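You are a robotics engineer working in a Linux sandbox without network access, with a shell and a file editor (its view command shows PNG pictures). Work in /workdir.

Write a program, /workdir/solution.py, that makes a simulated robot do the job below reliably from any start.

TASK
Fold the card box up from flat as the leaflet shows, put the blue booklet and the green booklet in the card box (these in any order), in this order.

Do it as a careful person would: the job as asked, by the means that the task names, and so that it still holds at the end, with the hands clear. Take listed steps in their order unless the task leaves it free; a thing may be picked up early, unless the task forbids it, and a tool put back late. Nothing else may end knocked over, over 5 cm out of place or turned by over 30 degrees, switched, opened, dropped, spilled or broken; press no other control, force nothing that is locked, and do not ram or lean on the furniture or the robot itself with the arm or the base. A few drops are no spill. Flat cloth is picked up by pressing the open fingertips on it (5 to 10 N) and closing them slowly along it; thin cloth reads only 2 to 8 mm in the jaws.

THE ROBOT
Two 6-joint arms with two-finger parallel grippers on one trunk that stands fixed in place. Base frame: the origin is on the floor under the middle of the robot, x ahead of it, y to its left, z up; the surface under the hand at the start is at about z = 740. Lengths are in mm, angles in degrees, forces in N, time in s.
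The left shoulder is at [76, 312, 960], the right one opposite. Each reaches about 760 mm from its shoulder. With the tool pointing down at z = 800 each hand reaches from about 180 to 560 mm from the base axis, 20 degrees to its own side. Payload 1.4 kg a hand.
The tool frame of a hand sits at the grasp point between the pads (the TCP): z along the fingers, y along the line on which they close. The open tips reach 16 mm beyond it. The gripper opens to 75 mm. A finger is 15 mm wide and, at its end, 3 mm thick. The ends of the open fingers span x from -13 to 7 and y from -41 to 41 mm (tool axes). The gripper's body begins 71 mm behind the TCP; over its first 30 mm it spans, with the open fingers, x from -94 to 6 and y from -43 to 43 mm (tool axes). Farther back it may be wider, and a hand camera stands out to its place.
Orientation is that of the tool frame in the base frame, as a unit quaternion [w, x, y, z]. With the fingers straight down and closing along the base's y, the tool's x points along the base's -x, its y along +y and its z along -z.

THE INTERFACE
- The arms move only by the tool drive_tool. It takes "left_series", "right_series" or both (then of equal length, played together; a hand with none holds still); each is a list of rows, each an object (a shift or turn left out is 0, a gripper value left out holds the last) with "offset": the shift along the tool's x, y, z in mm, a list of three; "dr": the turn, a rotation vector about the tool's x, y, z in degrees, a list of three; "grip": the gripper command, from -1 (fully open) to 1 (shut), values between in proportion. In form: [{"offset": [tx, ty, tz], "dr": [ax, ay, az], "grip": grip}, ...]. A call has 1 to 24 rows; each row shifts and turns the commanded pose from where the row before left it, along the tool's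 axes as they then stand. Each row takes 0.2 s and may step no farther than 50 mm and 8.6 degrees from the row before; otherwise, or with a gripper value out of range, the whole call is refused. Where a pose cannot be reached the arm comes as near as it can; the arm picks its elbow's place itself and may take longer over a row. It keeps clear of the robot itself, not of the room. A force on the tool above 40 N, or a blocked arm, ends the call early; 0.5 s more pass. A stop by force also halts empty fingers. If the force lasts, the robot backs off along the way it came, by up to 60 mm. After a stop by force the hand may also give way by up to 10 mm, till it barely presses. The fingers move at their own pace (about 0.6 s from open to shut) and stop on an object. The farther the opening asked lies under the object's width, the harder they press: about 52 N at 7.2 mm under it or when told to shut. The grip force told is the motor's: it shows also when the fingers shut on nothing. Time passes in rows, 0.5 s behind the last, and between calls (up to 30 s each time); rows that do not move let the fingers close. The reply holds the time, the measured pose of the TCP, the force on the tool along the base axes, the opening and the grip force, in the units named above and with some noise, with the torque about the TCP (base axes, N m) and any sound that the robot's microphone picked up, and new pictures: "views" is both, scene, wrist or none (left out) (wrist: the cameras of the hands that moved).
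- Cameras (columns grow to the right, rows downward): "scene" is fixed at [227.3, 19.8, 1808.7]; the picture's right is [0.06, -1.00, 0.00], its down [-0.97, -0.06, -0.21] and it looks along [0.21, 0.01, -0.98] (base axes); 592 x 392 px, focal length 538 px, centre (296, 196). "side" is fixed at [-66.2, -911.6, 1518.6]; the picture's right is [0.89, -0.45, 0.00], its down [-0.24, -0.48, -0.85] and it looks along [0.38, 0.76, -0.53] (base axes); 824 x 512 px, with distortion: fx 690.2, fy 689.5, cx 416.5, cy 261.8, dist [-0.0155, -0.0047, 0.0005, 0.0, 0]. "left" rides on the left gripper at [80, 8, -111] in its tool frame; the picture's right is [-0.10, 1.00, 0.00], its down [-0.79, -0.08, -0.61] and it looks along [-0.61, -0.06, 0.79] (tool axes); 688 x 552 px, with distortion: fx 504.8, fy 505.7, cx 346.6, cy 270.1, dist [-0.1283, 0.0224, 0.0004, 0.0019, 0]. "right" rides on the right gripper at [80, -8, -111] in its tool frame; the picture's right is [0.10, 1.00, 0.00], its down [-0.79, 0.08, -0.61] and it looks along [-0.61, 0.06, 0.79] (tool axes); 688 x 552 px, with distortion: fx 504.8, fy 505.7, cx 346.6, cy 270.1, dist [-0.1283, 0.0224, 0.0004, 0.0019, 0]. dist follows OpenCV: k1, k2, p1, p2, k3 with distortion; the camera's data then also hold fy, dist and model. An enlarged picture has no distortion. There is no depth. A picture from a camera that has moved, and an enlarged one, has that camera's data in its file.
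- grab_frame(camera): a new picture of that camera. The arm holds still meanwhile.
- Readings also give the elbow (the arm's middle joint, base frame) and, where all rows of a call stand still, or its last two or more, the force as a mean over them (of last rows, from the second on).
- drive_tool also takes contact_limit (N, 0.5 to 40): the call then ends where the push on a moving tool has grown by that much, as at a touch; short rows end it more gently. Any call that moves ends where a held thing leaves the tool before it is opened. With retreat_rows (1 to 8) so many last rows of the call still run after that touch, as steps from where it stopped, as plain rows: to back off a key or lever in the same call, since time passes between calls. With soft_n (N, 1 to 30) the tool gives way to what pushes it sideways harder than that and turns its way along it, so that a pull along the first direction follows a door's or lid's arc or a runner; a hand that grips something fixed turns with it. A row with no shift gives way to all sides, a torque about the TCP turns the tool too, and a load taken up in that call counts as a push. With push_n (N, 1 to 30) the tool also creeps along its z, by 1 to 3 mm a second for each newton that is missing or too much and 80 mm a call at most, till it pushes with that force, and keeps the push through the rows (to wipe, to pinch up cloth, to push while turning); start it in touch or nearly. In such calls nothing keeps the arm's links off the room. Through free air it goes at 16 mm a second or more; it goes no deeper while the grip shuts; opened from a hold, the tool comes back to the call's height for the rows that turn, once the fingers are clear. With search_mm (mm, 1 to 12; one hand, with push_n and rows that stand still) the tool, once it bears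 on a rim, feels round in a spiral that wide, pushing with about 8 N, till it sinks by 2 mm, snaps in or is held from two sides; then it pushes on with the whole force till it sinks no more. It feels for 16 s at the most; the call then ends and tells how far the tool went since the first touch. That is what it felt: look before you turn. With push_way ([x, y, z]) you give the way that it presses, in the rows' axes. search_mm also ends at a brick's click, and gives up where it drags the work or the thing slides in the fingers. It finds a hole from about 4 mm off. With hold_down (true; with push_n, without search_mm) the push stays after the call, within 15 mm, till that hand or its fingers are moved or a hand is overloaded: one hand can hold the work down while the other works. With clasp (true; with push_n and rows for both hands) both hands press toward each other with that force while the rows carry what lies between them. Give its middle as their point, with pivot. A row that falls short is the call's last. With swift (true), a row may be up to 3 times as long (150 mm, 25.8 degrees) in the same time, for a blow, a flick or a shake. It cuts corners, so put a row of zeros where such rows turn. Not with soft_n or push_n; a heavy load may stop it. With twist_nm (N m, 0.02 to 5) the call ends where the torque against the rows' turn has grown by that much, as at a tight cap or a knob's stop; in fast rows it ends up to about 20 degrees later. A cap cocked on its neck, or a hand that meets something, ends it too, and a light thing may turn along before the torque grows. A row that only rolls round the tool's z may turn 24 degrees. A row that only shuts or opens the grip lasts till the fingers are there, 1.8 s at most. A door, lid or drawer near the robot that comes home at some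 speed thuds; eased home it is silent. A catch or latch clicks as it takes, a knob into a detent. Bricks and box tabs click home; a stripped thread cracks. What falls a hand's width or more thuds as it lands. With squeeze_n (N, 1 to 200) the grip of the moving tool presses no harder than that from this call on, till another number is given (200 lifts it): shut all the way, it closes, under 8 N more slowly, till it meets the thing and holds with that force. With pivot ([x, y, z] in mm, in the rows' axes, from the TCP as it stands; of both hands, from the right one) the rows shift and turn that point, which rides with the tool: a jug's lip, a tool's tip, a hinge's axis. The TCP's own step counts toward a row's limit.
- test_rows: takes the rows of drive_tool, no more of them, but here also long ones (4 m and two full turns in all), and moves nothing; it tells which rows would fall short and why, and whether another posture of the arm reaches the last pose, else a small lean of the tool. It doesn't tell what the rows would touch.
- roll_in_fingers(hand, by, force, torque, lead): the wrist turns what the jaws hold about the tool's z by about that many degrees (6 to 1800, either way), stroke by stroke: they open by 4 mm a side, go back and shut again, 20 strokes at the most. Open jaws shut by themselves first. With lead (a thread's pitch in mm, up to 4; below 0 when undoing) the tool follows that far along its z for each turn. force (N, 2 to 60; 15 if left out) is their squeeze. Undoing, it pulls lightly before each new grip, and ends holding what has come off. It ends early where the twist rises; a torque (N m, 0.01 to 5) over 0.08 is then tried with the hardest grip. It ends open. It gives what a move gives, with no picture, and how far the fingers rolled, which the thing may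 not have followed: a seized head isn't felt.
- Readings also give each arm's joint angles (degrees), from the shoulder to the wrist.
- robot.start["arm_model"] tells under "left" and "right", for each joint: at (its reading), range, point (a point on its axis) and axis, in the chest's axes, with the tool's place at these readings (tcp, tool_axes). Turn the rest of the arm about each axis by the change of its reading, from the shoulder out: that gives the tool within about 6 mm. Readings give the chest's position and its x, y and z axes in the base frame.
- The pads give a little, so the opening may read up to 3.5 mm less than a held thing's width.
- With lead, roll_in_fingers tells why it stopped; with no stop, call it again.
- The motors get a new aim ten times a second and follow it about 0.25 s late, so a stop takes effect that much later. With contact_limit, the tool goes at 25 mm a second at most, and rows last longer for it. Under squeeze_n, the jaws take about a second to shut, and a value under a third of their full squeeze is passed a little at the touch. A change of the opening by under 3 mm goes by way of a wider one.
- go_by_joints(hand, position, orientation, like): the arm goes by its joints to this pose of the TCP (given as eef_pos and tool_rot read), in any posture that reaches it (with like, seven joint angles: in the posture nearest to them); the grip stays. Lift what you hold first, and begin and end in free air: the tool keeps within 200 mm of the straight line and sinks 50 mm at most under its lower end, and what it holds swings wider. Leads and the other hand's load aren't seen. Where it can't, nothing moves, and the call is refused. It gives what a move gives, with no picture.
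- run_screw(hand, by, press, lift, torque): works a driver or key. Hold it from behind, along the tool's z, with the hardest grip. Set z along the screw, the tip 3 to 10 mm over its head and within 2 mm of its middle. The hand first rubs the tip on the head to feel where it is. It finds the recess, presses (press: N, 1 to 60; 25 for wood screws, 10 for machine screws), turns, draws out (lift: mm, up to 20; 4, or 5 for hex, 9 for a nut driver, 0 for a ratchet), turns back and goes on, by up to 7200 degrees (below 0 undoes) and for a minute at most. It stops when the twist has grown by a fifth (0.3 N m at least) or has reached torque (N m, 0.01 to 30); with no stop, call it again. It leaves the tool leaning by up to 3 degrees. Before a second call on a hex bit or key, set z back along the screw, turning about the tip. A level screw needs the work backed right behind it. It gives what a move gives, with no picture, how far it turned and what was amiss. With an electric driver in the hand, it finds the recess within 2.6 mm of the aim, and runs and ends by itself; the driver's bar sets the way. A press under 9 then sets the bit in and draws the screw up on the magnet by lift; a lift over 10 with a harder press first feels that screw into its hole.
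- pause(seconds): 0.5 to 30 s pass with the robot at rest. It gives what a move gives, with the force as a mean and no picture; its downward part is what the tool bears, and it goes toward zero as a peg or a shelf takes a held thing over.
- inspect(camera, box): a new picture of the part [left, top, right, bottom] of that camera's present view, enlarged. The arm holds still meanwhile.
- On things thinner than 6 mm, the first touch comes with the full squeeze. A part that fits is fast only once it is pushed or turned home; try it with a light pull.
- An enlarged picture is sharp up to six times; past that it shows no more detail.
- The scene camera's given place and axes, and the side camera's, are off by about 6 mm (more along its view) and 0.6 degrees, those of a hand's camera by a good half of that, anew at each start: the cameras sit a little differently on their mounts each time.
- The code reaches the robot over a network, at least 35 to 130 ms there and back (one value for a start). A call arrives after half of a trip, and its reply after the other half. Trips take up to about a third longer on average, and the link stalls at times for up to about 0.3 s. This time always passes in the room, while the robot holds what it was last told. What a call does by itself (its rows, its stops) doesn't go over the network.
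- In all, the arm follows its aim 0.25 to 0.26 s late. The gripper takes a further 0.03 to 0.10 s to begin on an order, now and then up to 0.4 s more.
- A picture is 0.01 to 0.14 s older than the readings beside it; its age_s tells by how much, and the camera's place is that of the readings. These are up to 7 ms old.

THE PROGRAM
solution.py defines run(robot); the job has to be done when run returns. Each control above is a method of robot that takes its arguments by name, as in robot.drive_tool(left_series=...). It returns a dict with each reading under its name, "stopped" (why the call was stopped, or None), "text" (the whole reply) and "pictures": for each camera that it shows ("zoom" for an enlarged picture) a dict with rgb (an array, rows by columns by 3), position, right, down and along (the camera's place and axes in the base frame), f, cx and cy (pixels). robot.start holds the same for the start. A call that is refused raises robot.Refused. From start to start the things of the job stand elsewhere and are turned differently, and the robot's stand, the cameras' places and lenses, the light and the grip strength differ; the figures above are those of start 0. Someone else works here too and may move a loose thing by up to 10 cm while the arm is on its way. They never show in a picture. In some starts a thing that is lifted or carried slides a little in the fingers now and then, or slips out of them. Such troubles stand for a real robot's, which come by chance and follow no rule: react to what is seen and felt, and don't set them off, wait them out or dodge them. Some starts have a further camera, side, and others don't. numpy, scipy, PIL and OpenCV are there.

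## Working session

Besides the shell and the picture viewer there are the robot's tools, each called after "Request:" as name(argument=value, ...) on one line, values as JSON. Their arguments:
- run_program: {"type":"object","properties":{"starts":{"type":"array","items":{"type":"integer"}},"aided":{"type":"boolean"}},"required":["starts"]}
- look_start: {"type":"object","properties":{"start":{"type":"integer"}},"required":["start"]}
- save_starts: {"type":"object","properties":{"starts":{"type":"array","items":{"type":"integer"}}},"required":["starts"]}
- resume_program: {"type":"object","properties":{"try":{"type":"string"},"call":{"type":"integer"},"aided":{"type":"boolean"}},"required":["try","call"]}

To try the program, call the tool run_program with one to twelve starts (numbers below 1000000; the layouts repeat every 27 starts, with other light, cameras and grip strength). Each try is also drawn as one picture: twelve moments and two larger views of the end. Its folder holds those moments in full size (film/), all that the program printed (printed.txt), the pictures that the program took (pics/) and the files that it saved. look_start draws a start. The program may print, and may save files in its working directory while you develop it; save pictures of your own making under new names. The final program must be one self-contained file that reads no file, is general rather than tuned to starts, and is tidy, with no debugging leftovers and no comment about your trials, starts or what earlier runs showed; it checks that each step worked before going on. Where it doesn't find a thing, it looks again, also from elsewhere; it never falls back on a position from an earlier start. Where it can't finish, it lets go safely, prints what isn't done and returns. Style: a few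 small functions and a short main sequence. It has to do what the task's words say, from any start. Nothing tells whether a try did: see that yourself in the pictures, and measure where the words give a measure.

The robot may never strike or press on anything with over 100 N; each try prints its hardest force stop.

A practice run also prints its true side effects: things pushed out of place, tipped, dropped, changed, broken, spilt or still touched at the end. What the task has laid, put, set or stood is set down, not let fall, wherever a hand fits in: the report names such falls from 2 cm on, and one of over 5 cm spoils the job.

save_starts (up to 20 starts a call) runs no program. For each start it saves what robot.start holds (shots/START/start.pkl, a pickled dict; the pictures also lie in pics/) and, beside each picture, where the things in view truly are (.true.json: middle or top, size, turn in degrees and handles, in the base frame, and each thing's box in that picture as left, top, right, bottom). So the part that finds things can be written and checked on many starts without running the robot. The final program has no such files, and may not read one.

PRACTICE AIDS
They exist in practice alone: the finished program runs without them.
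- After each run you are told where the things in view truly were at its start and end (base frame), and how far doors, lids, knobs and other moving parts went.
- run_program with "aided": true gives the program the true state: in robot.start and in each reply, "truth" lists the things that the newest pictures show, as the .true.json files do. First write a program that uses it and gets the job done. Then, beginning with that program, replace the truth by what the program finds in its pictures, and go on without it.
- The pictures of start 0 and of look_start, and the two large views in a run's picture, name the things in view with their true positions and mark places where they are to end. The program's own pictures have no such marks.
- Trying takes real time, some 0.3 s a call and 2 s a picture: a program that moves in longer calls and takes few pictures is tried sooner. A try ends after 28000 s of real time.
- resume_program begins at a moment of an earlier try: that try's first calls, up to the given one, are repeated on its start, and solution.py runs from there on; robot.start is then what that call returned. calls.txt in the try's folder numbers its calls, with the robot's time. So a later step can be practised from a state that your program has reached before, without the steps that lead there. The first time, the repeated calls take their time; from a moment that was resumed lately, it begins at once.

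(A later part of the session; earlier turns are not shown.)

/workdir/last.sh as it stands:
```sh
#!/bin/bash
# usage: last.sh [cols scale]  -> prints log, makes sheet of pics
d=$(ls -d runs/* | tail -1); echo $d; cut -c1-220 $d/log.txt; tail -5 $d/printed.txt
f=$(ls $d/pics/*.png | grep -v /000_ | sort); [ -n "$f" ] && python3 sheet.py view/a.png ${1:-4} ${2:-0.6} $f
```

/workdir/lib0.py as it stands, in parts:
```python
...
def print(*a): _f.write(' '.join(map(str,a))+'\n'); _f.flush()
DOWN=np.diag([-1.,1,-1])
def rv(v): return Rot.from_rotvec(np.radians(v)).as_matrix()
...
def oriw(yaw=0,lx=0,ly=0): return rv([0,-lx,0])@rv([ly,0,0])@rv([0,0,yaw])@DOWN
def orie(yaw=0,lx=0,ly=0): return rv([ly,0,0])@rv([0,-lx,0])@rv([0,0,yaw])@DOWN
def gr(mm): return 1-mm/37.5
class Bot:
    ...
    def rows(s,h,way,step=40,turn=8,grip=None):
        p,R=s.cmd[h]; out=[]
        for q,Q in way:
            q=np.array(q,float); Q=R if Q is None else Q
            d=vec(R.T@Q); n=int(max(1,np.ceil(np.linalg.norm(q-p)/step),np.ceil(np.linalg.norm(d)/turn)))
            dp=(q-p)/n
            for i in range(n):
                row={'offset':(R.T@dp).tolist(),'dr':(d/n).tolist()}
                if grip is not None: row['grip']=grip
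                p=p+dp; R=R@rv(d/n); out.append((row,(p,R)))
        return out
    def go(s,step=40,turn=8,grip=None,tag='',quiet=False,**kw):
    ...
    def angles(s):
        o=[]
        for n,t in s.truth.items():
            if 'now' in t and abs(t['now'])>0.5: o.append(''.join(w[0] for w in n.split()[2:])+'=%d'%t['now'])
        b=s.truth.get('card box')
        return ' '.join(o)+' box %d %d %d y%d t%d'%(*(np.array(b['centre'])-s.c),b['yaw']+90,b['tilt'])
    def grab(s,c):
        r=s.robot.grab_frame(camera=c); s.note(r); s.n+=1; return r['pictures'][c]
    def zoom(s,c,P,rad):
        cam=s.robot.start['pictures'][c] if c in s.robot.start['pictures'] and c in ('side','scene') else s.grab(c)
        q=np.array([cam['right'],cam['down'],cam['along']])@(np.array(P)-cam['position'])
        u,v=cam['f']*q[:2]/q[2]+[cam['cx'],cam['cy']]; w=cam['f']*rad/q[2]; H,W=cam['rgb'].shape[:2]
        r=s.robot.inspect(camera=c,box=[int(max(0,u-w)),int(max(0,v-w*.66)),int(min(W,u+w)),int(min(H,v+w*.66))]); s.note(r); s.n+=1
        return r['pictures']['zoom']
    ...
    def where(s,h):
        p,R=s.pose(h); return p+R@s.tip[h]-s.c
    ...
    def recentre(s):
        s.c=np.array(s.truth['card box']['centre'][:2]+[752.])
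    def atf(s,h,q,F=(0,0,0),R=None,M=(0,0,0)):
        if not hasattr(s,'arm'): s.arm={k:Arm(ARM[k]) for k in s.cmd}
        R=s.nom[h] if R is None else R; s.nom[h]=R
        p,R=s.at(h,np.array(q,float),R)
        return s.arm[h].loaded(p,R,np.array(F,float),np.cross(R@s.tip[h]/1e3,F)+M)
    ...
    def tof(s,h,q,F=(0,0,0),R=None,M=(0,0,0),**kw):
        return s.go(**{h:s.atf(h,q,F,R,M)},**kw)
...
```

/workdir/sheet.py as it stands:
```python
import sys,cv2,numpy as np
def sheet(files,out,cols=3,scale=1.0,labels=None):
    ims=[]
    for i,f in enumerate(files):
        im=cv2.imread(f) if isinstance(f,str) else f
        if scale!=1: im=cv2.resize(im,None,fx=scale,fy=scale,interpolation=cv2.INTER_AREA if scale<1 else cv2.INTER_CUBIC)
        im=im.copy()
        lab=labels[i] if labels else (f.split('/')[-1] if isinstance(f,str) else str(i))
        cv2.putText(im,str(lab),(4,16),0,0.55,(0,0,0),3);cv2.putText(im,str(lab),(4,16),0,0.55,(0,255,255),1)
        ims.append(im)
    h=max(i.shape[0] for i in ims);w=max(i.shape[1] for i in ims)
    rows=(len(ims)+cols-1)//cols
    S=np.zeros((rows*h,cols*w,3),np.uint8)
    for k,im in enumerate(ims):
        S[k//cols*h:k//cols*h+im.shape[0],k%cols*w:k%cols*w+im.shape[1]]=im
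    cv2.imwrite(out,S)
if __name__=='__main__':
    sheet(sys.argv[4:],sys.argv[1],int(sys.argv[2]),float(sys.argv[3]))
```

View /workdir/view/a.png

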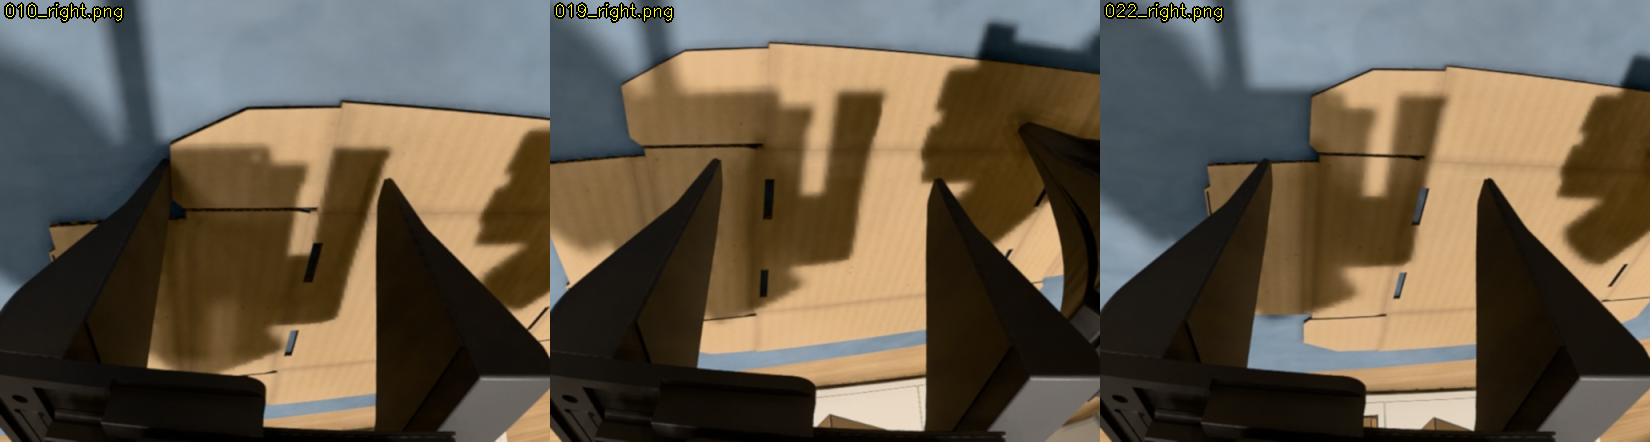

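```bash
cd /workdir
cat > e14.py <<'E'
def run(robot):
    b=Bot(robot); c=b.c
    b.tip['left']=np.array([5,0,16]); b.tip['right']=np.array([-5,-37.5,15])
    def O(yaw,lx,al): return rv([0,0,yaw])@orie(0,lx,al)
    YAW=-8
    R=O(YAW,-15,8); X=0
    b.go(left=b.atf('left',[0,20,80],R=oriw(-90,0,-30)),right=b.atf('right',[X,-210,80],R=R),quiet=True)
    b.tof('left',[0,20,15],grip=1,quiet=True); b.tof('left',[0,20,3],step=4,quiet=True); b.tof('left',[0,20,3],F=[0,0,-15],step=5)
    b.tof('right',[X,-210,15],quiet=True,grip=-1); b.tof('right',[X,-207,0],F=[0,0,-1.5],step=4,tag='down')
    b.tof('right',[X,-194,0],F=[0,5,-1.5],step=4,tag='in')
    def ht(): t=b.truth['card box right inner wall']; print('      inner',np.array(t['centre'])-b.c)
    b.grab('right')
    for z in (5,10,16):
        b.tof('right',[X,-194+z*z/200,z],F=[0,5,.3],step=4,tag='z %d'%z); ht()
    b.grab('right')
    for yaw,lx,al in ((YAW,5,8),(YAW,25,8),(0,25,25),(0,25,45)):
        b.tof('right',[X,-193,16],F=[0,4,.5],R=O(yaw,lx,al),step=4,turn=4,tag='R %d %d %d'%(yaw,lx,al)); ht()
    b.grab('right')
    b.tof('right',[X,-165,10],F=[0,2,0],step=4,tag='under'); ht()
    b.grab('right')
E
cat lib0.py e14.py > solution.py
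```

```text
(no output)
```

Request:
run_program(starts=[2], aided=true)

```text
start 2: the program ran to its end; ended at 26 s after 19 calls; force stops 0; side effects: order box is still touched; picture: runs/021_start2/film.png
truly, at the start (base frame, mm): card box middle [416.0, 18.0, 753.0], turned -90.0 degrees; blue booklet middle [472.0, 320.0, 763.0], turned -59.0 degrees; card box inside top [420.0, 18.0, 755.0], turned -90.0 degrees; green booklet middle [397.0, -329.0, 762.0], turned 54.0 degrees; card box right front ear middle [332.0, -100.0, 753.0], turned to 0.0 degrees (shut 90.0, open 0.0); card box left front ear middle [331.0, 134.0, 753.0], turned to 0.0 degrees (shut 90.0, open 0.0); card box right outer wall middle [417.0, -100.0, 753.0], turned to 0.0 degrees (shut 90.0, open 0.0); card box right wall top middle [417.0, -127.0, 753.0], turned to 0.0 degrees (shut 90.0, open 0.0); card box front wall middle [330.0, 17.0, 753.0], turned to -0.0 degrees (shut 90.0, open 0.0); card box left outer wall middle [415.0, 135.0, 753.0], turned to 0.0 degrees (shut 90.0, open 0.0); card box left wall top middle [415.0, 163.0, 753.0], turned to 0.0 degrees (shut 90.0, open 0.0); card box right inner wall middle [417.0, -154.0, 753.0], turned to 0.0 degrees (shut 90.0, open 0.0); card box left inner wall middle [415.0, 189.0, 753.0], turned to 0.0 degrees (shut 90.0, open 0.0); blue work board middle [406.0, 18.0, 746.0], turned -90.0 degrees; card box right back ear middle [501.0, -99.0, 753.0], turned to 0.0 degrees (shut 90.0, open 0.0); card box left back ear middle [500.0, 135.0, 753.0], turned to 0.0 degrees (shut 90.0, open 0.0)
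truly, at the end (base frame, mm): card box middle [416.0, 18.0, 753.0], turned -90.0 degrees; blue booklet middle [472.0, 320.0, 763.0], turned -59.0 degrees; card box inside top [420.0, 18.0, 755.0], turned -90.0 degrees; green booklet middle [397.0, -329.0, 762.0], turned 54.0 degrees; blue work board middle [406.0, 18.0, 746.0], turned -90.0 degrees; card box right wall top middle [417.0, -127.0, 754.0], turned to 0.2 degrees (shut 90.0, open 0.0); card box right outer wall middle [417.0, -100.0, 754.0], turned to 0.5 degrees (shut 90.0, open 0.0); card box right inner wall middle [417.0, -154.0, 754.0], turned to 0.1 degrees (shut 90.0, open 0.0); card box right front ear middle [332.0, -100.0, 753.0], turned to 0.0 degrees (shut 90.0, open 0.0); card box back wall middle [502.0, 18.0, 753.0], turned to 0.0 degrees (shut 90.0, open 0.0); card box left outer wall middle [415.0, 135.0, 753.0], turned to 0.0 degrees (shut 90.0, open 0.0); card box front wall middle [330.0, 17.0, 753.0], turned to 0.0 degrees (shut 90.0, open 0.0); card box right back ear middle [501.0, -99.0, 753.0], turned to 0.0 degrees (shut 90.0, open 0.0); card box left wall top middle [415.0, 163.0, 753.0], turned to -0.0 degrees (shut 90.0, open 0.0); card box left back ear middle [500.0, 135.0, 753.0], turned to 0.0 degrees (shut 90.0, open 0.0); card box left front ear middle [331.0, 134.0, 753.0], turned to 0.0 degrees (shut 90.0, open 0.0)
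truly, parts that move: card box right front ear turns from 90 (shut) to 0 (open) degrees: 0 at the start, 0 to 0 on the way, 0 at the end; card box left front ear turns from 90 (shut) to 0 (open) degrees: 0 at the start, 0 to 0 on the way, 0 at the end; card box right outer wall turns from 90 (shut) to 0 (open) degrees: 0 at the start, 0 to 0.5 on the way, 0.5 at the end; card box right wall top turns from 90 (shut) to 0 (open) degrees: 0 at the start, 0 to 0.2 on the way, 0.2 at the end; card box front wall turns from 90 (shut) to 0 (open) degrees: -0 at the start, -0 to -0 on the way, 0 at the end; card box left outer wall turns from 90 (shut) to 0 (open) degrees: 0 at the start, 0 to 0 on the way, 0 at the end; card box left wall top turns from 90 (shut) to 0 (open) degrees: 0 at the start, 0 to 0 on the way, -0 at the end; card box right inner wall turns from 90 (shut) to 0 (open) degrees: 0 at the start, 0 to 0.1 on the way, 0.1 at the end
```

```bash
cd /workdir && ./last.sh 2 0.9
```

```text
runs/021_start2
4  l [0 22 3] e [39 -33 44] F [0 0 14] op 0   box 0 0 1 y0 t0
6 down r [2 -209 4] e [1 -2 8] F [-1 0 5] op 75   box 0 0 1 y0 t0
7 in r [1 -192 4] e [-2 -23 4] F [2 -6 2] op 75   box 0 0 1 y0 t0
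9 z 5 r [0 -192 5] e [-3 -24 -5] F [0 -5 0] op 75   box 0 0 1 y0 t0
      inner [1 -172 2]
10 z 10 r [-1 -192 7] e [-3 -24 -8] F [2 -4 -1] op 75   box 0 0 1 y0 t0
      inner [1 -172 2]
11 z 16 r [0 -169 17] e [-2 -3 -3] F [-4 -1 0] op 75   box 0 0 1 y0 t0
      inner [1 -172 2]
13 R -8 5 8 r [4 -171 18] e [-1 -2 -2] F [3 1 0] op 75   box 0 0 1 y0 t0
      inner [1 -172 2]
14 R -8 25 8 r [8 -171 20] e [0 -3 -2] F [3 2 -1] op 75   box 0 0 1 y0 t0
      inner [1 -172 2]
15 R 0 25 25 r [3 -172 24] e [0 0 -1] F [3 2 -2] op 75   box 0 0 1 y0 t0
      inner [1 -172 2]
16 R 0 25 45 r [-3 -177 25] e [0 0 1] F [1 1 2] op 75   box 0 0 1 y0 t0
      inner [1 -172 2]
18 under r [-2 -159 13] e [0 -2 0] F [3 1 -2] op 75   box 0 0 1 y0 t0
      inner [1 -172 2]
```

View /workdir/view/a.png

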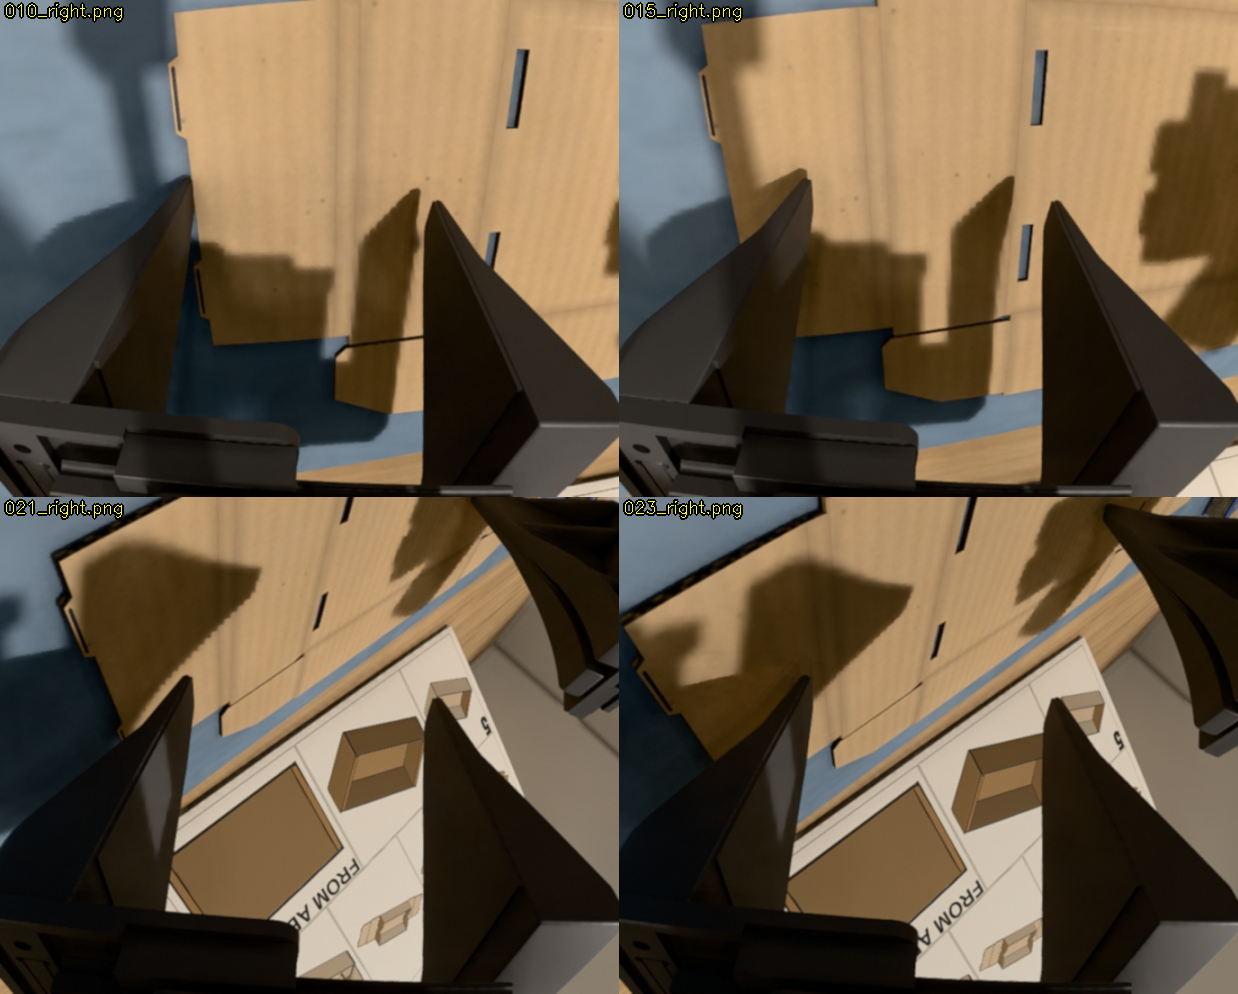

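```bash
cd /workdir && cat > e15.py <<'E'
def run(robot):
    b=Bot(robot); c=b.c
    b.tip['left']=np.array([5,0,16]); b.tip['right']=np.array([0,-37.5,16]); X=0
    b.go(left=b.atf('left',[0,40,80],R=oriw(-90,0,-30)),right=b.atf('right',[X,-210,80],R=DOWN),quiet=True)
    b.tof('left',[0,40,15],grip=1,quiet=True); b.tof('left',[0,40,3],step=4,quiet=True); b.tof('left',[0,40,3],F=[0,0,-16],step=5)
    def ht():
        a,t,i=[np.radians(b.truth['card box right '+n]['now']) for n in ('outer wall','wall top','inner wall')]
        return round(48*np.sin(a)+7*np.sin(a+t)+46*np.sin(a+t+i),1)
    def test(name,R,tip,g,N=5):
        b.recentre(); b.tip['right']=np.array(tip,float)
        b.tof('right',[X,-212,14],R=R,quiet=True,grip=g); b.tof('right',[X,-207,0],F=[0,0,-1.5],step=4,quiet=True); z0=b.where('right')[2]
        b.tof('right',[X,-194,z0],F=[0,N,-1.5],step=4,quiet=True); p0=b.where('right')
        b.tof('right',[X,-193,z0+18],F=[0,N,.5],step=10,quiet=True); h1=ht(); p1=b.where('right')
        b.go(right=[b.cmd['right']]*8,quiet=True); h2=ht(); p2=b.where('right')
        print(name,'in',p0.round(),'up',p1.round(),h1,'later',p2.round(),h2)
        b.tof('right',[X,-212,22],quiet=True)
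    for lx in (0,15,30):
        for al in (3,10,20):
            test('pad lx%d al%d'%(lx,al),orie(0,lx,al),[5,-37.5,16],-1)
    for lx in (10,30):
        for al in (-20,-10,0,10):
            test('shut lx%d al%d'%(lx,al),orie(0,lx,al),[5,3,16],1)
    for al in (-25,-15,-5,5):
        test('xface al%d'%al,orie(-90,0,al),[7,0,16],1)
E
cat lib0.py e15.py > solution.py
```

```text
(no output)
```

Request:
run_program(starts=[2], aided=true)

```text
start 2: the program ran to its end; ended at 213 s after 130 calls; force stops 0; side effects: order box is still touched; picture: runs/022_start2/film.png
truly, at the start (base frame, mm): card box middle [416.0, 18.0, 753.0], turned -90.0 degrees; blue booklet middle [472.0, 320.0, 763.0], turned -59.0 degrees; card box inside top [420.0, 18.0, 755.0], turned -90.0 degrees; green booklet middle [397.0, -329.0, 762.0], turned 54.0 degrees; card box right front ear middle [332.0, -100.0, 753.0], turned to 0.0 degrees (shut 90.0, open 0.0); card box left front ear middle [331.0, 134.0, 753.0], turned to 0.0 degrees (shut 90.0, open 0.0); card box right outer wall middle [417.0, -100.0, 753.0], turned to 0.0 degrees (shut 90.0, open 0.0); card box right wall top middle [417.0, -127.0, 753.0], turned to 0.0 degrees (shut 90.0, open 0.0); card box front wall middle [330.0, 17.0, 753.0], turned to -0.0 degrees (shut 90.0, open 0.0); card box left outer wall middle [415.0, 135.0, 753.0], turned to 0.0 degrees (shut 90.0, open 0.0); card box left wall top middle [415.0, 163.0, 753.0], turned to 0.0 degrees (shut 90.0, open 0.0); card box right inner wall middle [417.0, -154.0, 753.0], turned to 0.0 degrees (shut 90.0, open 0.0); card box left inner wall middle [415.0, 189.0, 753.0], turned to 0.0 degrees (shut 90.0, open 0.0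); blue work board middle [406.0, 18.0, 746.0], turned -90.0 degrees; card box right back ear middle [501.0, -99.0, 753.0], turned to 0.0 degrees (shut 90.0, open 0.0); card box left back ear middle [500.0, 135.0, 753.0], turned to 0.0 degrees (shut 90.0, open 0.0)
truly, at the end (base frame, mm): card box middle [416.0, 20.0, 753.0], turned -90.0 degrees; blue booklet middle [472.0, 321.0, 763.0], turned -59.0 degrees; card box inside top [420.0, 20.0, 755.0], turned -90.0 degrees; green booklet middle [397.0, -330.0, 762.0], turned 54.0 degrees; blue work board middle [406.0, 18.0, 746.0], turned -90.0 degrees; card box right inner wall middle [418.0, -152.0, 754.0], turned to 0.8 degrees (shut 90.0, open 0.0); card box left outer wall middle [415.0, 138.0, 753.0], turned to 0.0 degrees (shut 90.0, open 0.0); card box right wall top middle [418.0, -125.0, 754.0], turned to 0.6 degrees (shut 90.0, open 0.0); card box left wall top middle [415.0, 165.0, 754.0], turned to -0.0 degrees (shut 90.0, open 0.0); card box back wall middle [502.0, 21.0, 754.0], turned to 0.1 degrees (shut 90.0, open 0.0); card box front wall middle [331.0, 19.0, 753.0], turned to 0.0 degrees (shut 90.0, open 0.0); card box right outer wall middle [417.0, -97.0, 753.0], turned to -0.0 degrees (shut 90.0, open 0.0); card box left back ear middle [500.0, 138.0, 754.0], turned to 0.0 degrees (shut 90.0, open 0.0); card box left front ear middle [331.0, 136.0, 753.0], turned to 0.0 degrees (shut 90.0, open 0.0); card box left inner wall middle [415.0, 192.0, 754.0], turned to -0.0 degrees (shut 90.0, open 0.0); card box right front ear middle [333.0, -97.0, 753.0], turned to 0.0 degrees (shut 90.0, open 0.0)
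truly, parts that move: card box right front ear turns from 90 (shut) to 0 (open) degrees: 0 at the start, 0 to 0 on the way, 0 at the end; card box left front ear turns from 90 (shut) to 0 (open) degrees: 0 at the start, 0 to 0 on the way, 0 at the end; card box right outer wall turns from 90 (shut) to 0 (open) degrees: 0 at the start, 0 to 6.2 on the way, -0 at the end; card box right wall top turns from 90 (shut) to 0 (open) degrees: 0 at the start, 0 to 5.1 on the way, 0.6 at the end; card box front wall turns from 90 (shut) to 0 (open) degrees: -0 at the start, -0 to -0 on the way, 0 at the end; card box left outer wall turns from 90 (shut) to 0 (open) degrees: 0 at the start, 0 to 0 on the way, 0 at the end; card box left wall top turns from 90 (shut) to 0 (open) degrees: 0 at the start, 0 to 0 on the way, -0 at the end; card box right inner wall turns from 90 (shut) to 0 (open) degrees: 0 at the start, 0 to 4.7 on the way, 0.8 at the end
```

```bash
cd /workdir && ./last.sh 2 0.9
```

```text
runs/022_start2
4  l [-1 43 2] e [41 -32 44] F [-1 0 16] op 0   box 0 0 1 y0 t0
pad lx0 al3 in [0 -191 0] up [0 -191 15] 14.6 later [0 -191 15] 14.7
pad lx0 al10 in [-1 -191 1] up [0 -190 17] 17.3 later [0 -190 17] 17.4
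pad lx0 al20 in [-1 -191 2] up [0 -190 18] 17.1 later [0 -190 18] 17.1
pad lx15 al3 in [-1 -191 -2] up [0 -190 14] 17.1 later [0 -190 15] 17.4
pad lx15 al10 in [-3 -190 -1] up [-2 -189 15] 16.6 later [-2 -189 15] 16.6
pad lx15 al20 in [-3 -190 0] up [-3 -189 16] 15.7 later [-3 -189 16] 15.8
pad lx30 al3 in [-3 -190 -3] up [-2 -189 13] 16.4 later [-2 -189 13] 16.4
pad lx30 al10 in [-4 -190 -2] up [-4 -189 14] 16.7 later [-4 -189 14] 16.7
pad lx30 al20 in [-6 -191 -1] up [-6 -190 12] 13.8 later [-6 -190 12] 13.9
shut lx10 al-20 in [-1 -193 -2] up [-1 -191 14] 17.3 later [-1 -191 15] 17.9
shut lx10 al-10 in [-1 -192 -1] up [0 -190 15] 16.7 later [-1 -190 15] 16.7
shut lx10 al0 in [-2 -191 -1] up [-1 -189 14] 15.9 later [-1 -189 14] 15.9
shut lx10 al10 in [-1 -190 1] up [-1 -189 16] 15.2 later [-1 -188 16] 15.4
shut lx30 al-20 in [-2 -193 -4] up [-1 -190 12] 17.0 later [-1 -190 12] 17.2
shut lx30 al-10 in [-2 -191 -3] up [-2 -189 12] 15.0 later [-2 -189 12] 15.1
shut lx30 al0 in [-4 -190 -2] up [-3 -189 12] 15.3 later [-3 -188 12] 15.3
shut lx30 al10 in [-4 -190 -1] up [-4 -189 13] 14.9 later [-4 -189 13] 14.9
xface al-25 in [-1 -195 -1] up [-1 -194 14] 16.6 later [-1 -194 14] 16.7
xface al-15 in [-2 -194 -1] up [-2 -193 14] 16.0 later [-2 -192 14] 16.1
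xface al-5 in [-1 -193 -1] up [-1 -192 14] 14.4 later [-1 -192 13] 14.4
xface al5 in [-2 -192 1] up [-2 -191 16] 17.0 later [-2 -191 16] 17.0
```

```bash
cd /workdir
cat > e16.py <<'E'
def run(robot):
    b=Bot(robot); c=b.c
    b.tip['left']=np.array([5,0,16]); b.tip['right']=np.array([0,-37.5,16]); X=0
    b.go(left=b.atf('left',[0,40,80],R=oriw(-90,0,-30)),right=b.atf('right',[X,-210,80],R=DOWN),quiet=True)
    b.tof('left',[0,40,15],grip=1,quiet=True); b.tof('left',[0,40,3],step=4,quiet=True); b.tof('left',[0,40,3],F=[0,0,-16],step=5)
    def ht():
        a,t,i=[np.radians(b.truth['card box right '+n]['now']) for n in ('outer wall','wall top','inner wall')]
        return round(48*np.sin(a)+7*np.sin(a+t)+46*np.sin(a+t+i),1)
    def O(yaw,lx,al): return rv([0,0,yaw])@orie(0,lx,al)
    def test(name,R,Rs,H=22,N=5):
        b.recentre(); b.tip['right']=np.array([5,-37.5,16.])
        b.tof('right',[X,-212,14],R=R,quiet=True,grip=-1); b.tof('right',[X,-207,0],F=[0,0,-1.5],step=4,quiet=True); z0=b.where('right')[2]
        b.tof('right',[X,-194,z0],F=[0,N,-1.5],step=4,quiet=True); p0=b.where('right')
        b.tof('right',[X,p0[1]+2,z0+H],F=[0,N,.5],step=12,quiet=True); o=[(ht(),b.where('right').round())]
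        for R in Rs:
            b.tof('right',[X,p0[1]+2,z0+H],F=[0,N-1,.5],R=R,turn=6,quiet=True); o+=[(ht(),b.where('right').round())]
        b.tof('right',[X,p0[1]+15,z0+8],F=[0,N-2,0],step=5,quiet=True); o+=[(ht(),b.where('right').round())]
        print(name,p0.round(),*o,b.angles())
        b.tof('right',[X,-215,16],quiet=True)
    test('lean lx15',O(0,15,10),[O(0,15,30),O(0,15,50)])
    test('lean lx0',O(0,0,3),[O(0,0,30),O(0,0,50)])
    test('lean lx30',O(0,30,3),[O(0,30,30),O(0,30,50)])
    for yaw in (0,10,-10):
        test('roll 10>-20 yaw%d'%yaw,O(yaw,10,10),[O(yaw,-20,15),O(0,-20,50)])
        test('roll 0>30 yaw%d'%yaw,O(yaw,0,10),[O(yaw,30,15),O(0,30,50)])
E
cat lib0.py e16.py > solution.py
```

```text
(no output)
```

Request:
run_program(starts=[2], aided=true)

```text
start 2: the program ran to its end; ended at 125 s after 76 calls; force stops 0; side effects: order box is still touched; picture: runs/023_start2/film.png
truly, at the start (base frame, mm): card box middle [416.0, 18.0, 753.0], turned -90.0 degrees; blue booklet middle [472.0, 320.0, 763.0], turned -59.0 degrees; card box inside top [420.0, 18.0, 755.0], turned -90.0 degrees; green booklet middle [397.0, -329.0, 762.0], turned 54.0 degrees; card box right front ear middle [332.0, -100.0, 753.0], turned to 0.0 degrees (shut 90.0, open 0.0); card box left front ear middle [331.0, 134.0, 753.0], turned to 0.0 degrees (shut 90.0, open 0.0); card box right outer wall middle [417.0, -100.0, 753.0], turned to 0.0 degrees (shut 90.0, open 0.0); card box right wall top middle [417.0, -127.0, 753.0], turned to 0.0 degrees (shut 90.0, open 0.0); card box front wall middle [330.0, 17.0, 753.0], turned to -0.0 degrees (shut 90.0, open 0.0); card box left outer wall middle [415.0, 135.0, 753.0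], turned to 0.0 degrees (shut 90.0, open 0.0); card box left wall top middle [415.0, 163.0, 753.0], turned to 0.0 degrees (shut 90.0, open 0.0); card box right inner wall middle [417.0, -154.0, 753.0], turned to 0.0 degrees (shut 90.0, open 0.0); card box left inner wall middle [415.0, 189.0, 753.0], turned to 0.0 degrees (shut 90.0, open 0.0); blue work board middle [406.0, 18.0, 746.0], turned -90.0 degrees; card box right back ear middle [501.0, -99.0, 753.0], turned to 0.0 degrees (shut 90.0, open 0.0); card box left back ear middle [500.0, 135.0, 753.0], turned to 0.0 degrees (shut 90.0, open 0.0)
truly, at the end (base frame, mm): card box middle [416.0, 20.0, 753.0], turned -89.0 degrees; blue booklet middle [472.0, 321.0, 763.0], turned -59.0 degrees; card box inside top [420.0, 20.0, 755.0], turned -89.0 degrees; green booklet middle [397.0, -329.0, 762.0], turned 54.0 degrees; blue work board middle [406.0, 18.0, 746.0], turned -90.0 degrees; card box right inner wall middle [418.0, -152.0, 755.0], turned to 1.1 degrees (shut 90.0, open 0.0); card box left outer wall middle [415.0, 137.0, 753.0], turned to 0.0 degrees (shut 90.0, open 0.0); card box right wall top middle [418.0, -125.0, 754.0], turned to 1.1 degrees (shut 90.0, open 0.0); card box left wall top middle [415.0, 164.0, 754.0], turned to -0.0 degrees (shut 90.0, open 0.0); card box back wall middle [502.0, 20.0, 753.0], turned to 0.0 degrees (shut 90.0, open 0.0); card box right outer wall middle [417.0, -98.0, 754.0], turned to 0.5 degrees (shut 90.0, open 0.0); card box front wall middle [331.0, 19.0, 753.0], turned to 0.0 degrees (shut 90.0, open 0.0); card box left back ear middle [499.0, 137.0, 753.0], turned to 0.0 degrees (shut 90.0, open 0.0); card box left front ear middle [331.0, 136.0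, 753.0], turned to 0.0 degrees (shut 90.0, open 0.0); card box left inner wall middle [415.0, 191.0, 754.0], turned to -0.0 degrees (shut 90.0, open 0.0); card box right front ear middle [333.0, -98.0, 753.0], turned to 0.0 degrees (shut 90.0, open 0.0)
truly, parts that move: card box right front ear turns from 90 (shut) to 0 (open) degrees: 0 at the start, 0 to 0 on the way, 0 at the end; card box left front ear turns from 90 (shut) to 0 (open) degrees: 0 at the start, 0 to 0 on the way, 0 at the end; card box right outer wall turns from 90 (shut) to 0 (open) degrees: 0 at the start, 0 to 13.7 on the way, 0.5 at the end; card box right wall top turns from 90 (shut) to 0 (open) degrees: 0 at the start, 0 to 9 on the way, 1.1 at the end; card box front wall turns from 90 (shut) to 0 (open) degrees: -0 at the start, -0 to -0 on the way, 0 at the end; card box left outer wall turns from 90 (shut) to 0 (open) degrees: 0 at the start, 0 to 0 on the way, 0 at the end; card box left wall top turns from 90 (shut) to 0 (open) degrees: 0 at the start, 0 to 0 on the way, -0 at the end; card box right inner wall turns from 90 (shut) to 0 (open) degrees: 0 at the start, 0 to 7.9 on the way, 1.1 at the end
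```

```bash
cd /workdir && ./last.sh 2 0.9 | sed 's/np.float64//g; s/array//g'; cat runs/023*/log.txt | sed 's/np.float64//g; s/array//g'
```

```text
runs/023_start2
4  l [-1 43 2] e [41 -32 44] F [-1 0 16] op 0   box 0 0 1 y0 t0
lean lx15 [-1 -191 -1] ((19.4), ([-1, -189, 19])) ((19.0), ([-1, -189, 20])) ((0.7), ([-4, -174, 30])) ((0.7), ([-3, -165, 14]))  box 0 0 1 y0 t0
lean lx0 [-1 -191 0] ((21.5), ([-1, -189, 22])) ((23.6), ([0, -187, 23])) ((26.3), ([0, -185, 26])) ((13.0), ([0, -182, 7])) row=4 rwt=3 riw=3 box 0 0 1 y0 t0
lean lx30 [-4 -191 -3] ((20.2), ([-4, -188, 16])) ((27.2), ([-3, -184, 19])) ((31.6), ([-3, -179, 24])) ((22.5), ([-5, -171, 6])) row=8 rwt=4 riw=4 box 0 1 1 y0
roll 10>-20 yaw0 [-4 -191 0] ((22.4), ([-3, -188, 19])) ((20.5), ([-5, -190, 27])) ((18.4), ([-3, -191, 25])) ((7.0), ([-2, -190, 11])) rwt=4 riw=4 box 0 0 1 y0
roll 0>30 yaw0 [-2 -190 1] ((22.8), ([-2, -188, 20])) ((36.7), ([3, -182, 25])) ((35.8), ([-1, -179, 28])) ((23.5), ([-2, -174, 9])) row=8 rwt=5 riw=4 box 0 0 1
roll 10>-20 yaw10 [-2 -192 0] ((21.5), ([-1, -190, 19])) ((0.2), ([-1, -170, 24])) ((0.2), ([0, -173, 31])) ((0.0), ([1, -165, 13]))  box 0 0 1 y0 t0
roll 0>30 yaw10 [-2 -193 1] ((18.2), ([-2, -191, 19])) ((0.9), ([6, -170, 29])) ((0.9), ([-5, -177, 29])) ((0.9), ([-6, -168, 14])) riw=0 box 0 0 1 y0 t0
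roll 10>-20 yaw-10 [-3 -191 0] ((19.3), ([-3, -189, 19])) ((22.4), ([-4, -188, 25])) ((24.2), ([-3, -187, 27])) ((8.4), ([-3, -188, 11])) rwt=4 riw=4 box 0 0 1 
roll 0>30 yaw-10 [0 -190 1] ((23.6), ([0, -187, 21])) ((29.1), ([3, -186, 24])) ((35.8), ([-1, -179, 28])) ((26.9), ([-2, -170, 10])) row=10 rwt=5 riw=5 box 0 1
4  l [-1 43 2] e [41 -32 44] F [-1 0 16] op 0   box 0 0 1 y0 t0
lean lx15 [-1 -191 -1] ((19.4), ([-1, -189, 19])) ((19.0), ([-1, -189, 20])) ((0.7), ([-4, -174, 30])) ((0.7), ([-3, -165, 14]))  box 0 0 1 y0 t0
lean lx0 [-1 -191 0] ((21.5), ([-1, -189, 22])) ((23.6), ([0, -187, 23])) ((26.3), ([0, -185, 26])) ((13.0), ([0, -182, 7])) row=4 rwt=3 riw=3 box 0 0 1 y0 t0
lean lx30 [-4 -191 -3] ((20.2), ([-4, -188, 16])) ((27.2), ([-3, -184, 19])) ((31.6), ([-3, -179, 24])) ((22.5), ([-5, -171, 6])) row=8 rwt=4 riw=4 box 0 1 1 y0 t0
roll 10>-20 yaw0 [-4 -191 0] ((22.4), ([-3, -188, 19])) ((20.5), ([-5, -190, 27])) ((18.4), ([-3, -191, 25])) ((7.0), ([-2, -190, 11])) rwt=4 riw=4 box 0 0 1 y0 t0
roll 0>30 yaw0 [-2 -190 1] ((22.8), ([-2, -188, 20])) ((36.7), ([3, -182, 25])) ((35.8), ([-1, -179, 28])) ((23.5), ([-2, -174, 9])) row=8 rwt=5 riw=4 box 0 0 1 y0 t0
roll 10>-20 yaw10 [-2 -192 0] ((21.5), ([-1, -190, 19])) ((0.2), ([-1, -170, 24])) ((0.2), ([0, -173, 31])) ((0.0), ([1, -165, 13]))  box 0 0 1 y0 t0
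roll 0>30 yaw10 [-2 -193 1] ((18.2), ([-2, -191, 19])) ((0.9), ([6, -170, 29])) ((0.9), ([-5, -177, 29])) ((0.9), ([-6, -168, 14])) riw=0 box 0 0 1 y0 t0
roll 10>-20 yaw-10 [-3 -191 0] ((19.3), ([-3, -189, 19])) ((22.4), ([-4, -188, 25])) ((24.2), ([-3, -187, 27])) ((8.4), ([-3, -188, 11])) rwt=4 riw=4 box 0 0 1 y1 t0
roll 0>30 yaw-10 [0 -190 1] ((23.6), ([0, -187, 21])) ((29.1), ([3, -186, 24])) ((35.8), ([-1, -179, 28])) ((26.9), ([-2, -170, 10])) row=10 rwt=5 riw=5 box 0 1 1 y1 t0
```

```bash
cd /workdir
python3 - <<'E'
s=open('lib0.py').read()
s=s.replace("""        for q,Q in way:
            q=np.array(q,float)""","""        for q,Q,*g in way:
            if g and g[0] is not None: grip=g[0]
            q=np.array(q,float)""")
s+='''
def W(b,h,q,R,tip,F=(0,0,0),op=None,M=(0,0,0)):
    b.tip[h]=np.array(tip,float)
    return (*b.atf(h,q,F,R,M),None if op is None else gr(op))
def cs(a): a=np.radians(a); return np.cos(a),np.sin(a)
'''
open('lib0.py','w').write(s)
E
cat > e17.py <<'E'
def run(robot):
    b=Bot(robot); c=b.c
    L=lambda *a,**k: W(b,'left',*a,**k); Rr=lambda *a,**k: W(b,'right',*a,**k)
    RL=oriw(-90,5,-35); T=[5,0,16]; YA=20; Y=-10
    b.go(left=L([85,YA,80],RL,T,op=0),right=Rr([-125,Y,80],oriw(90,4,3),[5,37.5,16],op=75),quiet=True)
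    b.go(left=L([85,YA,15],RL,T),quiet=True); b.go(left=[L([85,YA,3],RL,T),L([85,YA,3],RL,T,F=[0,0,-15])],step=5)
    R0=oriw(90,4,3); P=[5,37.5,16]
    b.go(right=Rr([-125,Y,14],R0,P),quiet=True); b.go(right=Rr([-122,Y,0],R0,P,F=[0,0,-1.5]),step=4,tag='down')
    z0=b.where('right')[2]
    b.go(right=Rr([-110,Y,z0],R0,P,F=[5,0,-1.5]),step=4,tag='in'); x0=b.where('right')[0]+110
    def edge(t): c,s=cs(t); return np.array([61.5-171*c+x0,Y,171*s+z0])
    def ff(t,N,T): c,s=cs(t); return np.array([N*c+T*s,0,-N*s+T*c])
    b.go(right=Rr(edge(8),R0,P,F=ff(8,5,1)),step=12,tag='lift')
    b.go(right=Rr(edge(9),oriw(90,12,32),P,F=ff(9,4,1)),turn=6,tag='roll')
    b.go(right=Rr(edge(15),oriw(90,25,32),[3,37.5,12],F=ff(15,4,1.5)),turn=6,step=10,tag='lean')
    b.grab('right')
    b.go(right=Rr(edge(30),oriw(90,25,32),[0,37.5,5],F=ff(30,3,2)),step=10,tag='30')
    b.go(right=Rr(edge(48),oriw(90,25,32),[-5,37.5,-5],F=ff(48,2,2)),step=10,tag='48')
    b.go(right=[Rr(edge(48),oriw(90,28,32),[-10,g/2+1.5,-10],F=ff(48,1,2),op=g) for g in (60,45,30,15,0,0,0)],step=10,tag='shut')
    b.grab('right'); b.zoom('side',b.c+[0,0,60],220)
    b.go(left=[L([85,YA,10],RL,T),L([100,YA+60,90],RL,T)],step=15,tag='off')
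    def wall(a,beta):
        # wall at absolute angle a, base raised at its front by beta
        c,s=cs(beta); h=np.array([61.5-123*c,Y,123*s+1.5]); c,s=cs(a)
        return Rr(h+48*np.array([-c,0,s]),oriw(90,90-a,32),[-10,0,-10],F=[0,0,-2.5] if a>60 else [0,0,0])
    b.go(right=[wall(65,35),wall(70,20),wall(80,5),wall(90,0)],step=10,turn=5,tag='down')
    b.go(right=[wall(100,0),wall(115,0)],step=10,turn=5,tag='over'); print(b.r['right_moment'])
    b.grab('right'); b.zoom('side',b.c+[0,0,60],220)
    b.go(right=[wall(100,0),wall(90,0)],step=10,turn=5,tag='back')
E
cat lib0.py e17.py > solution.py
```

```text
(no output)
```

Request:
run_program(starts=[2], aided=true)

```text
start 2: the program ran to its end; ended at 30 s after 23 calls; force stops 0; side effects: none; picture: runs/024_start2/film.png
truly, at the start (base frame, mm): card box middle [416.0, 18.0, 753.0], turned -90.0 degrees; blue booklet middle [472.0, 320.0, 763.0], turned -59.0 degrees; card box inside top [420.0, 18.0, 755.0], turned -90.0 degrees; green booklet middle [397.0, -329.0, 762.0], turned 54.0 degrees; card box right front ear middle [332.0, -100.0, 753.0], turned to 0.0 degrees (shut 90.0, open 0.0); card box left front ear middle [331.0, 134.0, 753.0], turned to 0.0 degrees (shut 90.0, open 0.0); card box right outer wall middle [417.0, -100.0, 753.0], turned to 0.0 degrees (shut 90.0, open 0.0); card box right wall top middle [417.0, -127.0, 753.0], turned to 0.0 degrees (shut 90.0, open 0.0); card box front wall middle [330.0, 17.0, 753.0], turned to -0.0 degrees (shut 90.0, open 0.0); card box left outer wall middle [415.0, 135.0, 753.0], turned to 0.0 degrees (shut 90.0, open 0.0); card box left wall top middle [415.0, 163.0, 753.0], turned to 0.0 degrees (shut 90.0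, open 0.0); card box right inner wall middle [417.0, -154.0, 753.0], turned to 0.0 degrees (shut 90.0, open 0.0); card box left inner wall middle [415.0, 189.0, 753.0], turned to 0.0 degrees (shut 90.0, open 0.0); blue work board middle [406.0, 18.0, 746.0], turned -90.0 degrees; card box right back ear middle [501.0, -99.0, 753.0], turned to 0.0 degrees (shut 90.0, open 0.0); card box left back ear middle [500.0, 135.0, 753.0], turned to 0.0 degrees (shut 90.0, open 0.0)
truly, at the end (base frame, mm): card box middle [416.0, 18.0, 753.0], turned -90.0 degrees; blue booklet middle [472.0, 320.0, 763.0], turned -59.0 degrees; card box inside top [420.0, 18.0, 755.0], turned -90.0 degrees; green booklet middle [397.0, -329.0, 762.0], turned 54.0 degrees; card box front wall middle [330.0, 17.0, 753.0], turned to -0.0 degrees (shut 90.0, open 0.0); card box right front ear middle [332.0, -100.0, 753.0], turned to 0.0 degrees (shut 90.0, open 0.0); blue work board middle [406.0, 18.0, 746.0], turned -90.0 degrees; card box right outer wall middle [417.0, -100.0, 753.0], turned to 0.0 degrees (shut 90.0, open 0.0); card box right wall top middle [417.0, -127.0, 753.0], turned to 0.0 degrees (shut 90.0, open 0.0); card box right inner wall middle [417.0, -154.0, 753.0], turned to 0.0 degrees (shut 90.0, open 0.0); card box left front ear middle [331.0, 134.0, 753.0], turned to 0.0 degrees (shut 90.0, open 0.0); card box left outer wall middle [415.0, 135.0, 753.0], turned to 0.0 degrees (shut 90.0, open 0.0); card box right back ear middle [501.0, -99.0, 753.0], turned to 0.0 degrees (shut 90.0, open 0.0); card box back wall middle [502.0, 18.0, 753.0], turned to -0.0 degrees (shut 90.0, open 0.0); card box left wall top middle [415.0, 163.0, 753.0], turned to 0.0 degrees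 (shut 90.0, open 0.0); card box left inner wall middle [415.0, 189.0, 753.0], turned to 0.0 degrees (shut 90.0, open 0.0)
truly, parts that move: card box right front ear turns from 90 (shut) to 0 (open) degrees: 0 at the start, 0 to 0 on the way, 0 at the end; card box left front ear turns from 90 (shut) to 0 (open) degrees: 0 at the start, 0 to 0 on the way, 0 at the end; card box right outer wall turns from 90 (shut) to 0 (open) degrees: 0 at the start, 0 to 0 on the way, 0 at the end; card box right wall top turns from 90 (shut) to 0 (open) degrees: 0 at the start, 0 to 0 on the way, 0 at the end; card box front wall turns from 90 (shut) to 0 (open) degrees: -0 at the start, -0 to -0 on the way, -0 at the end; card box left outer wall turns from 90 (shut) to 0 (open) degrees: 0 at the start, 0 to 0 on the way, 0 at the end; card box left wall top turns from 90 (shut) to 0 (open) degrees: 0 at the start, 0 to 0 on the way, 0 at the end; card box right inner wall turns from 90 (shut) to 0 (open) degrees: 0 at the start, 0 to 0 on the way, 0 at the end
```

```bash
cd /workdir && ./last.sh 2 0.9
```

```text
runs/024_start2
   NOTE left hand out of reach, approached as far as the arm can: row 7 (row 7: the arm would meet the other arm; short by 3.0 mm and 1.0 degrees)
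   NOTE right hand out of reach, approached as far as the arm can: row 7 (row 7: the arm would meet the other arm; short by 11.0 mm and 6.0 degrees)
   NOTE left hand out of reach, approached as far as the arm can: row 1 (row 1: the arm would meet the other arm; short by 33.0 mm and 0.0 degrees)
   NOTE left hand out of reach, approached as far as the arm can: row 1 (row 1: the arm would meet the other arm; short by 3.0 mm and 0.0 degrees)
3  l [-8 60 137] e [-38 -1 196] F [-1 0 0] op 0   box 0 0 1 y0 t0
   NOTE right hand out of reach, approached as far as the arm can: row 1 (row 1: the arm would meet the other arm; short by 25.0 mm and 0.0 degrees)
   NOTE right hand out of reach, approached as far as the arm can: row 2 (row 2: the arm would meet the other arm; short by 3.0 mm and 0.0 degrees)
5 down r [-122 -41 130] e [-6 -57 132] F [2 3 0] op 75   box 0 0 1 y0 t0
   NOTE right hand out of reach, approached as far as the arm can: row 5 (row 5: the arm would meet the other arm; short by 4.0 mm and 0.0 degrees)
   NOTE right hand out of reach, approached as far as the arm can: row 3 (row 3: the arm would meet the other arm; short by 4.0 mm and 0.0 degrees)
7 in r [-122 -48 143] e [-48 -68 10] F [1 0 0] op 75   box 0 0 1 y0 t0
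   NOTE right hand out of reach, approached as far as the arm can: row 1 (row 1: the arm would meet the other arm; short by 10.0 mm and 0.0 degrees)
8 lift r [-122 -48 143] e [-38 -68 -18] F [-1 0 -1] op 75   box 0 0 1 y0 t0
9 roll r [-117 -43 157] e [-36 -59 -15] F [2 3 0] op 75   box 0 0 1 y0 t0
10 lean r [-116 -47 179] e [-34 -58 -14] F [-1 -4 -1] op 75   box 0 0 1 y0 t0
12 30 r [-105 -59 211] e [-36 -71 -19] F [-2 -1 -3] op 75   box 0 0 1 y0 t0
13 48 r [-81 -83 243] e [-42 -97 -24] F [-1 0 -1] op 75   box 0 0 1 y0 t0
14 shut r [-83 -80 253] e [-35 -74 -14] F [0 -1 0] op 0   box 0 0 1 y0 t0
17 off l [41 105 283] e [-61 22 194] F [0 0 0] op 0   box 0 0 1 y0 t0
19 down r [-126 -58 30] e [-63 -39 -11] F [0 0 0] op 0   box 0 0 1 y0 t0
20 over r [-110 -70 27] e [-71 -50 -8] F [-2 1 3] op 0   box 0 0 1 y0 t0
[-0.02, -0.03, -0.02]
23 back r [-125 -58 29] e [-62 -39 -12] F [-1 -2 2] op 0   box 0 0 1 y0 t0
```

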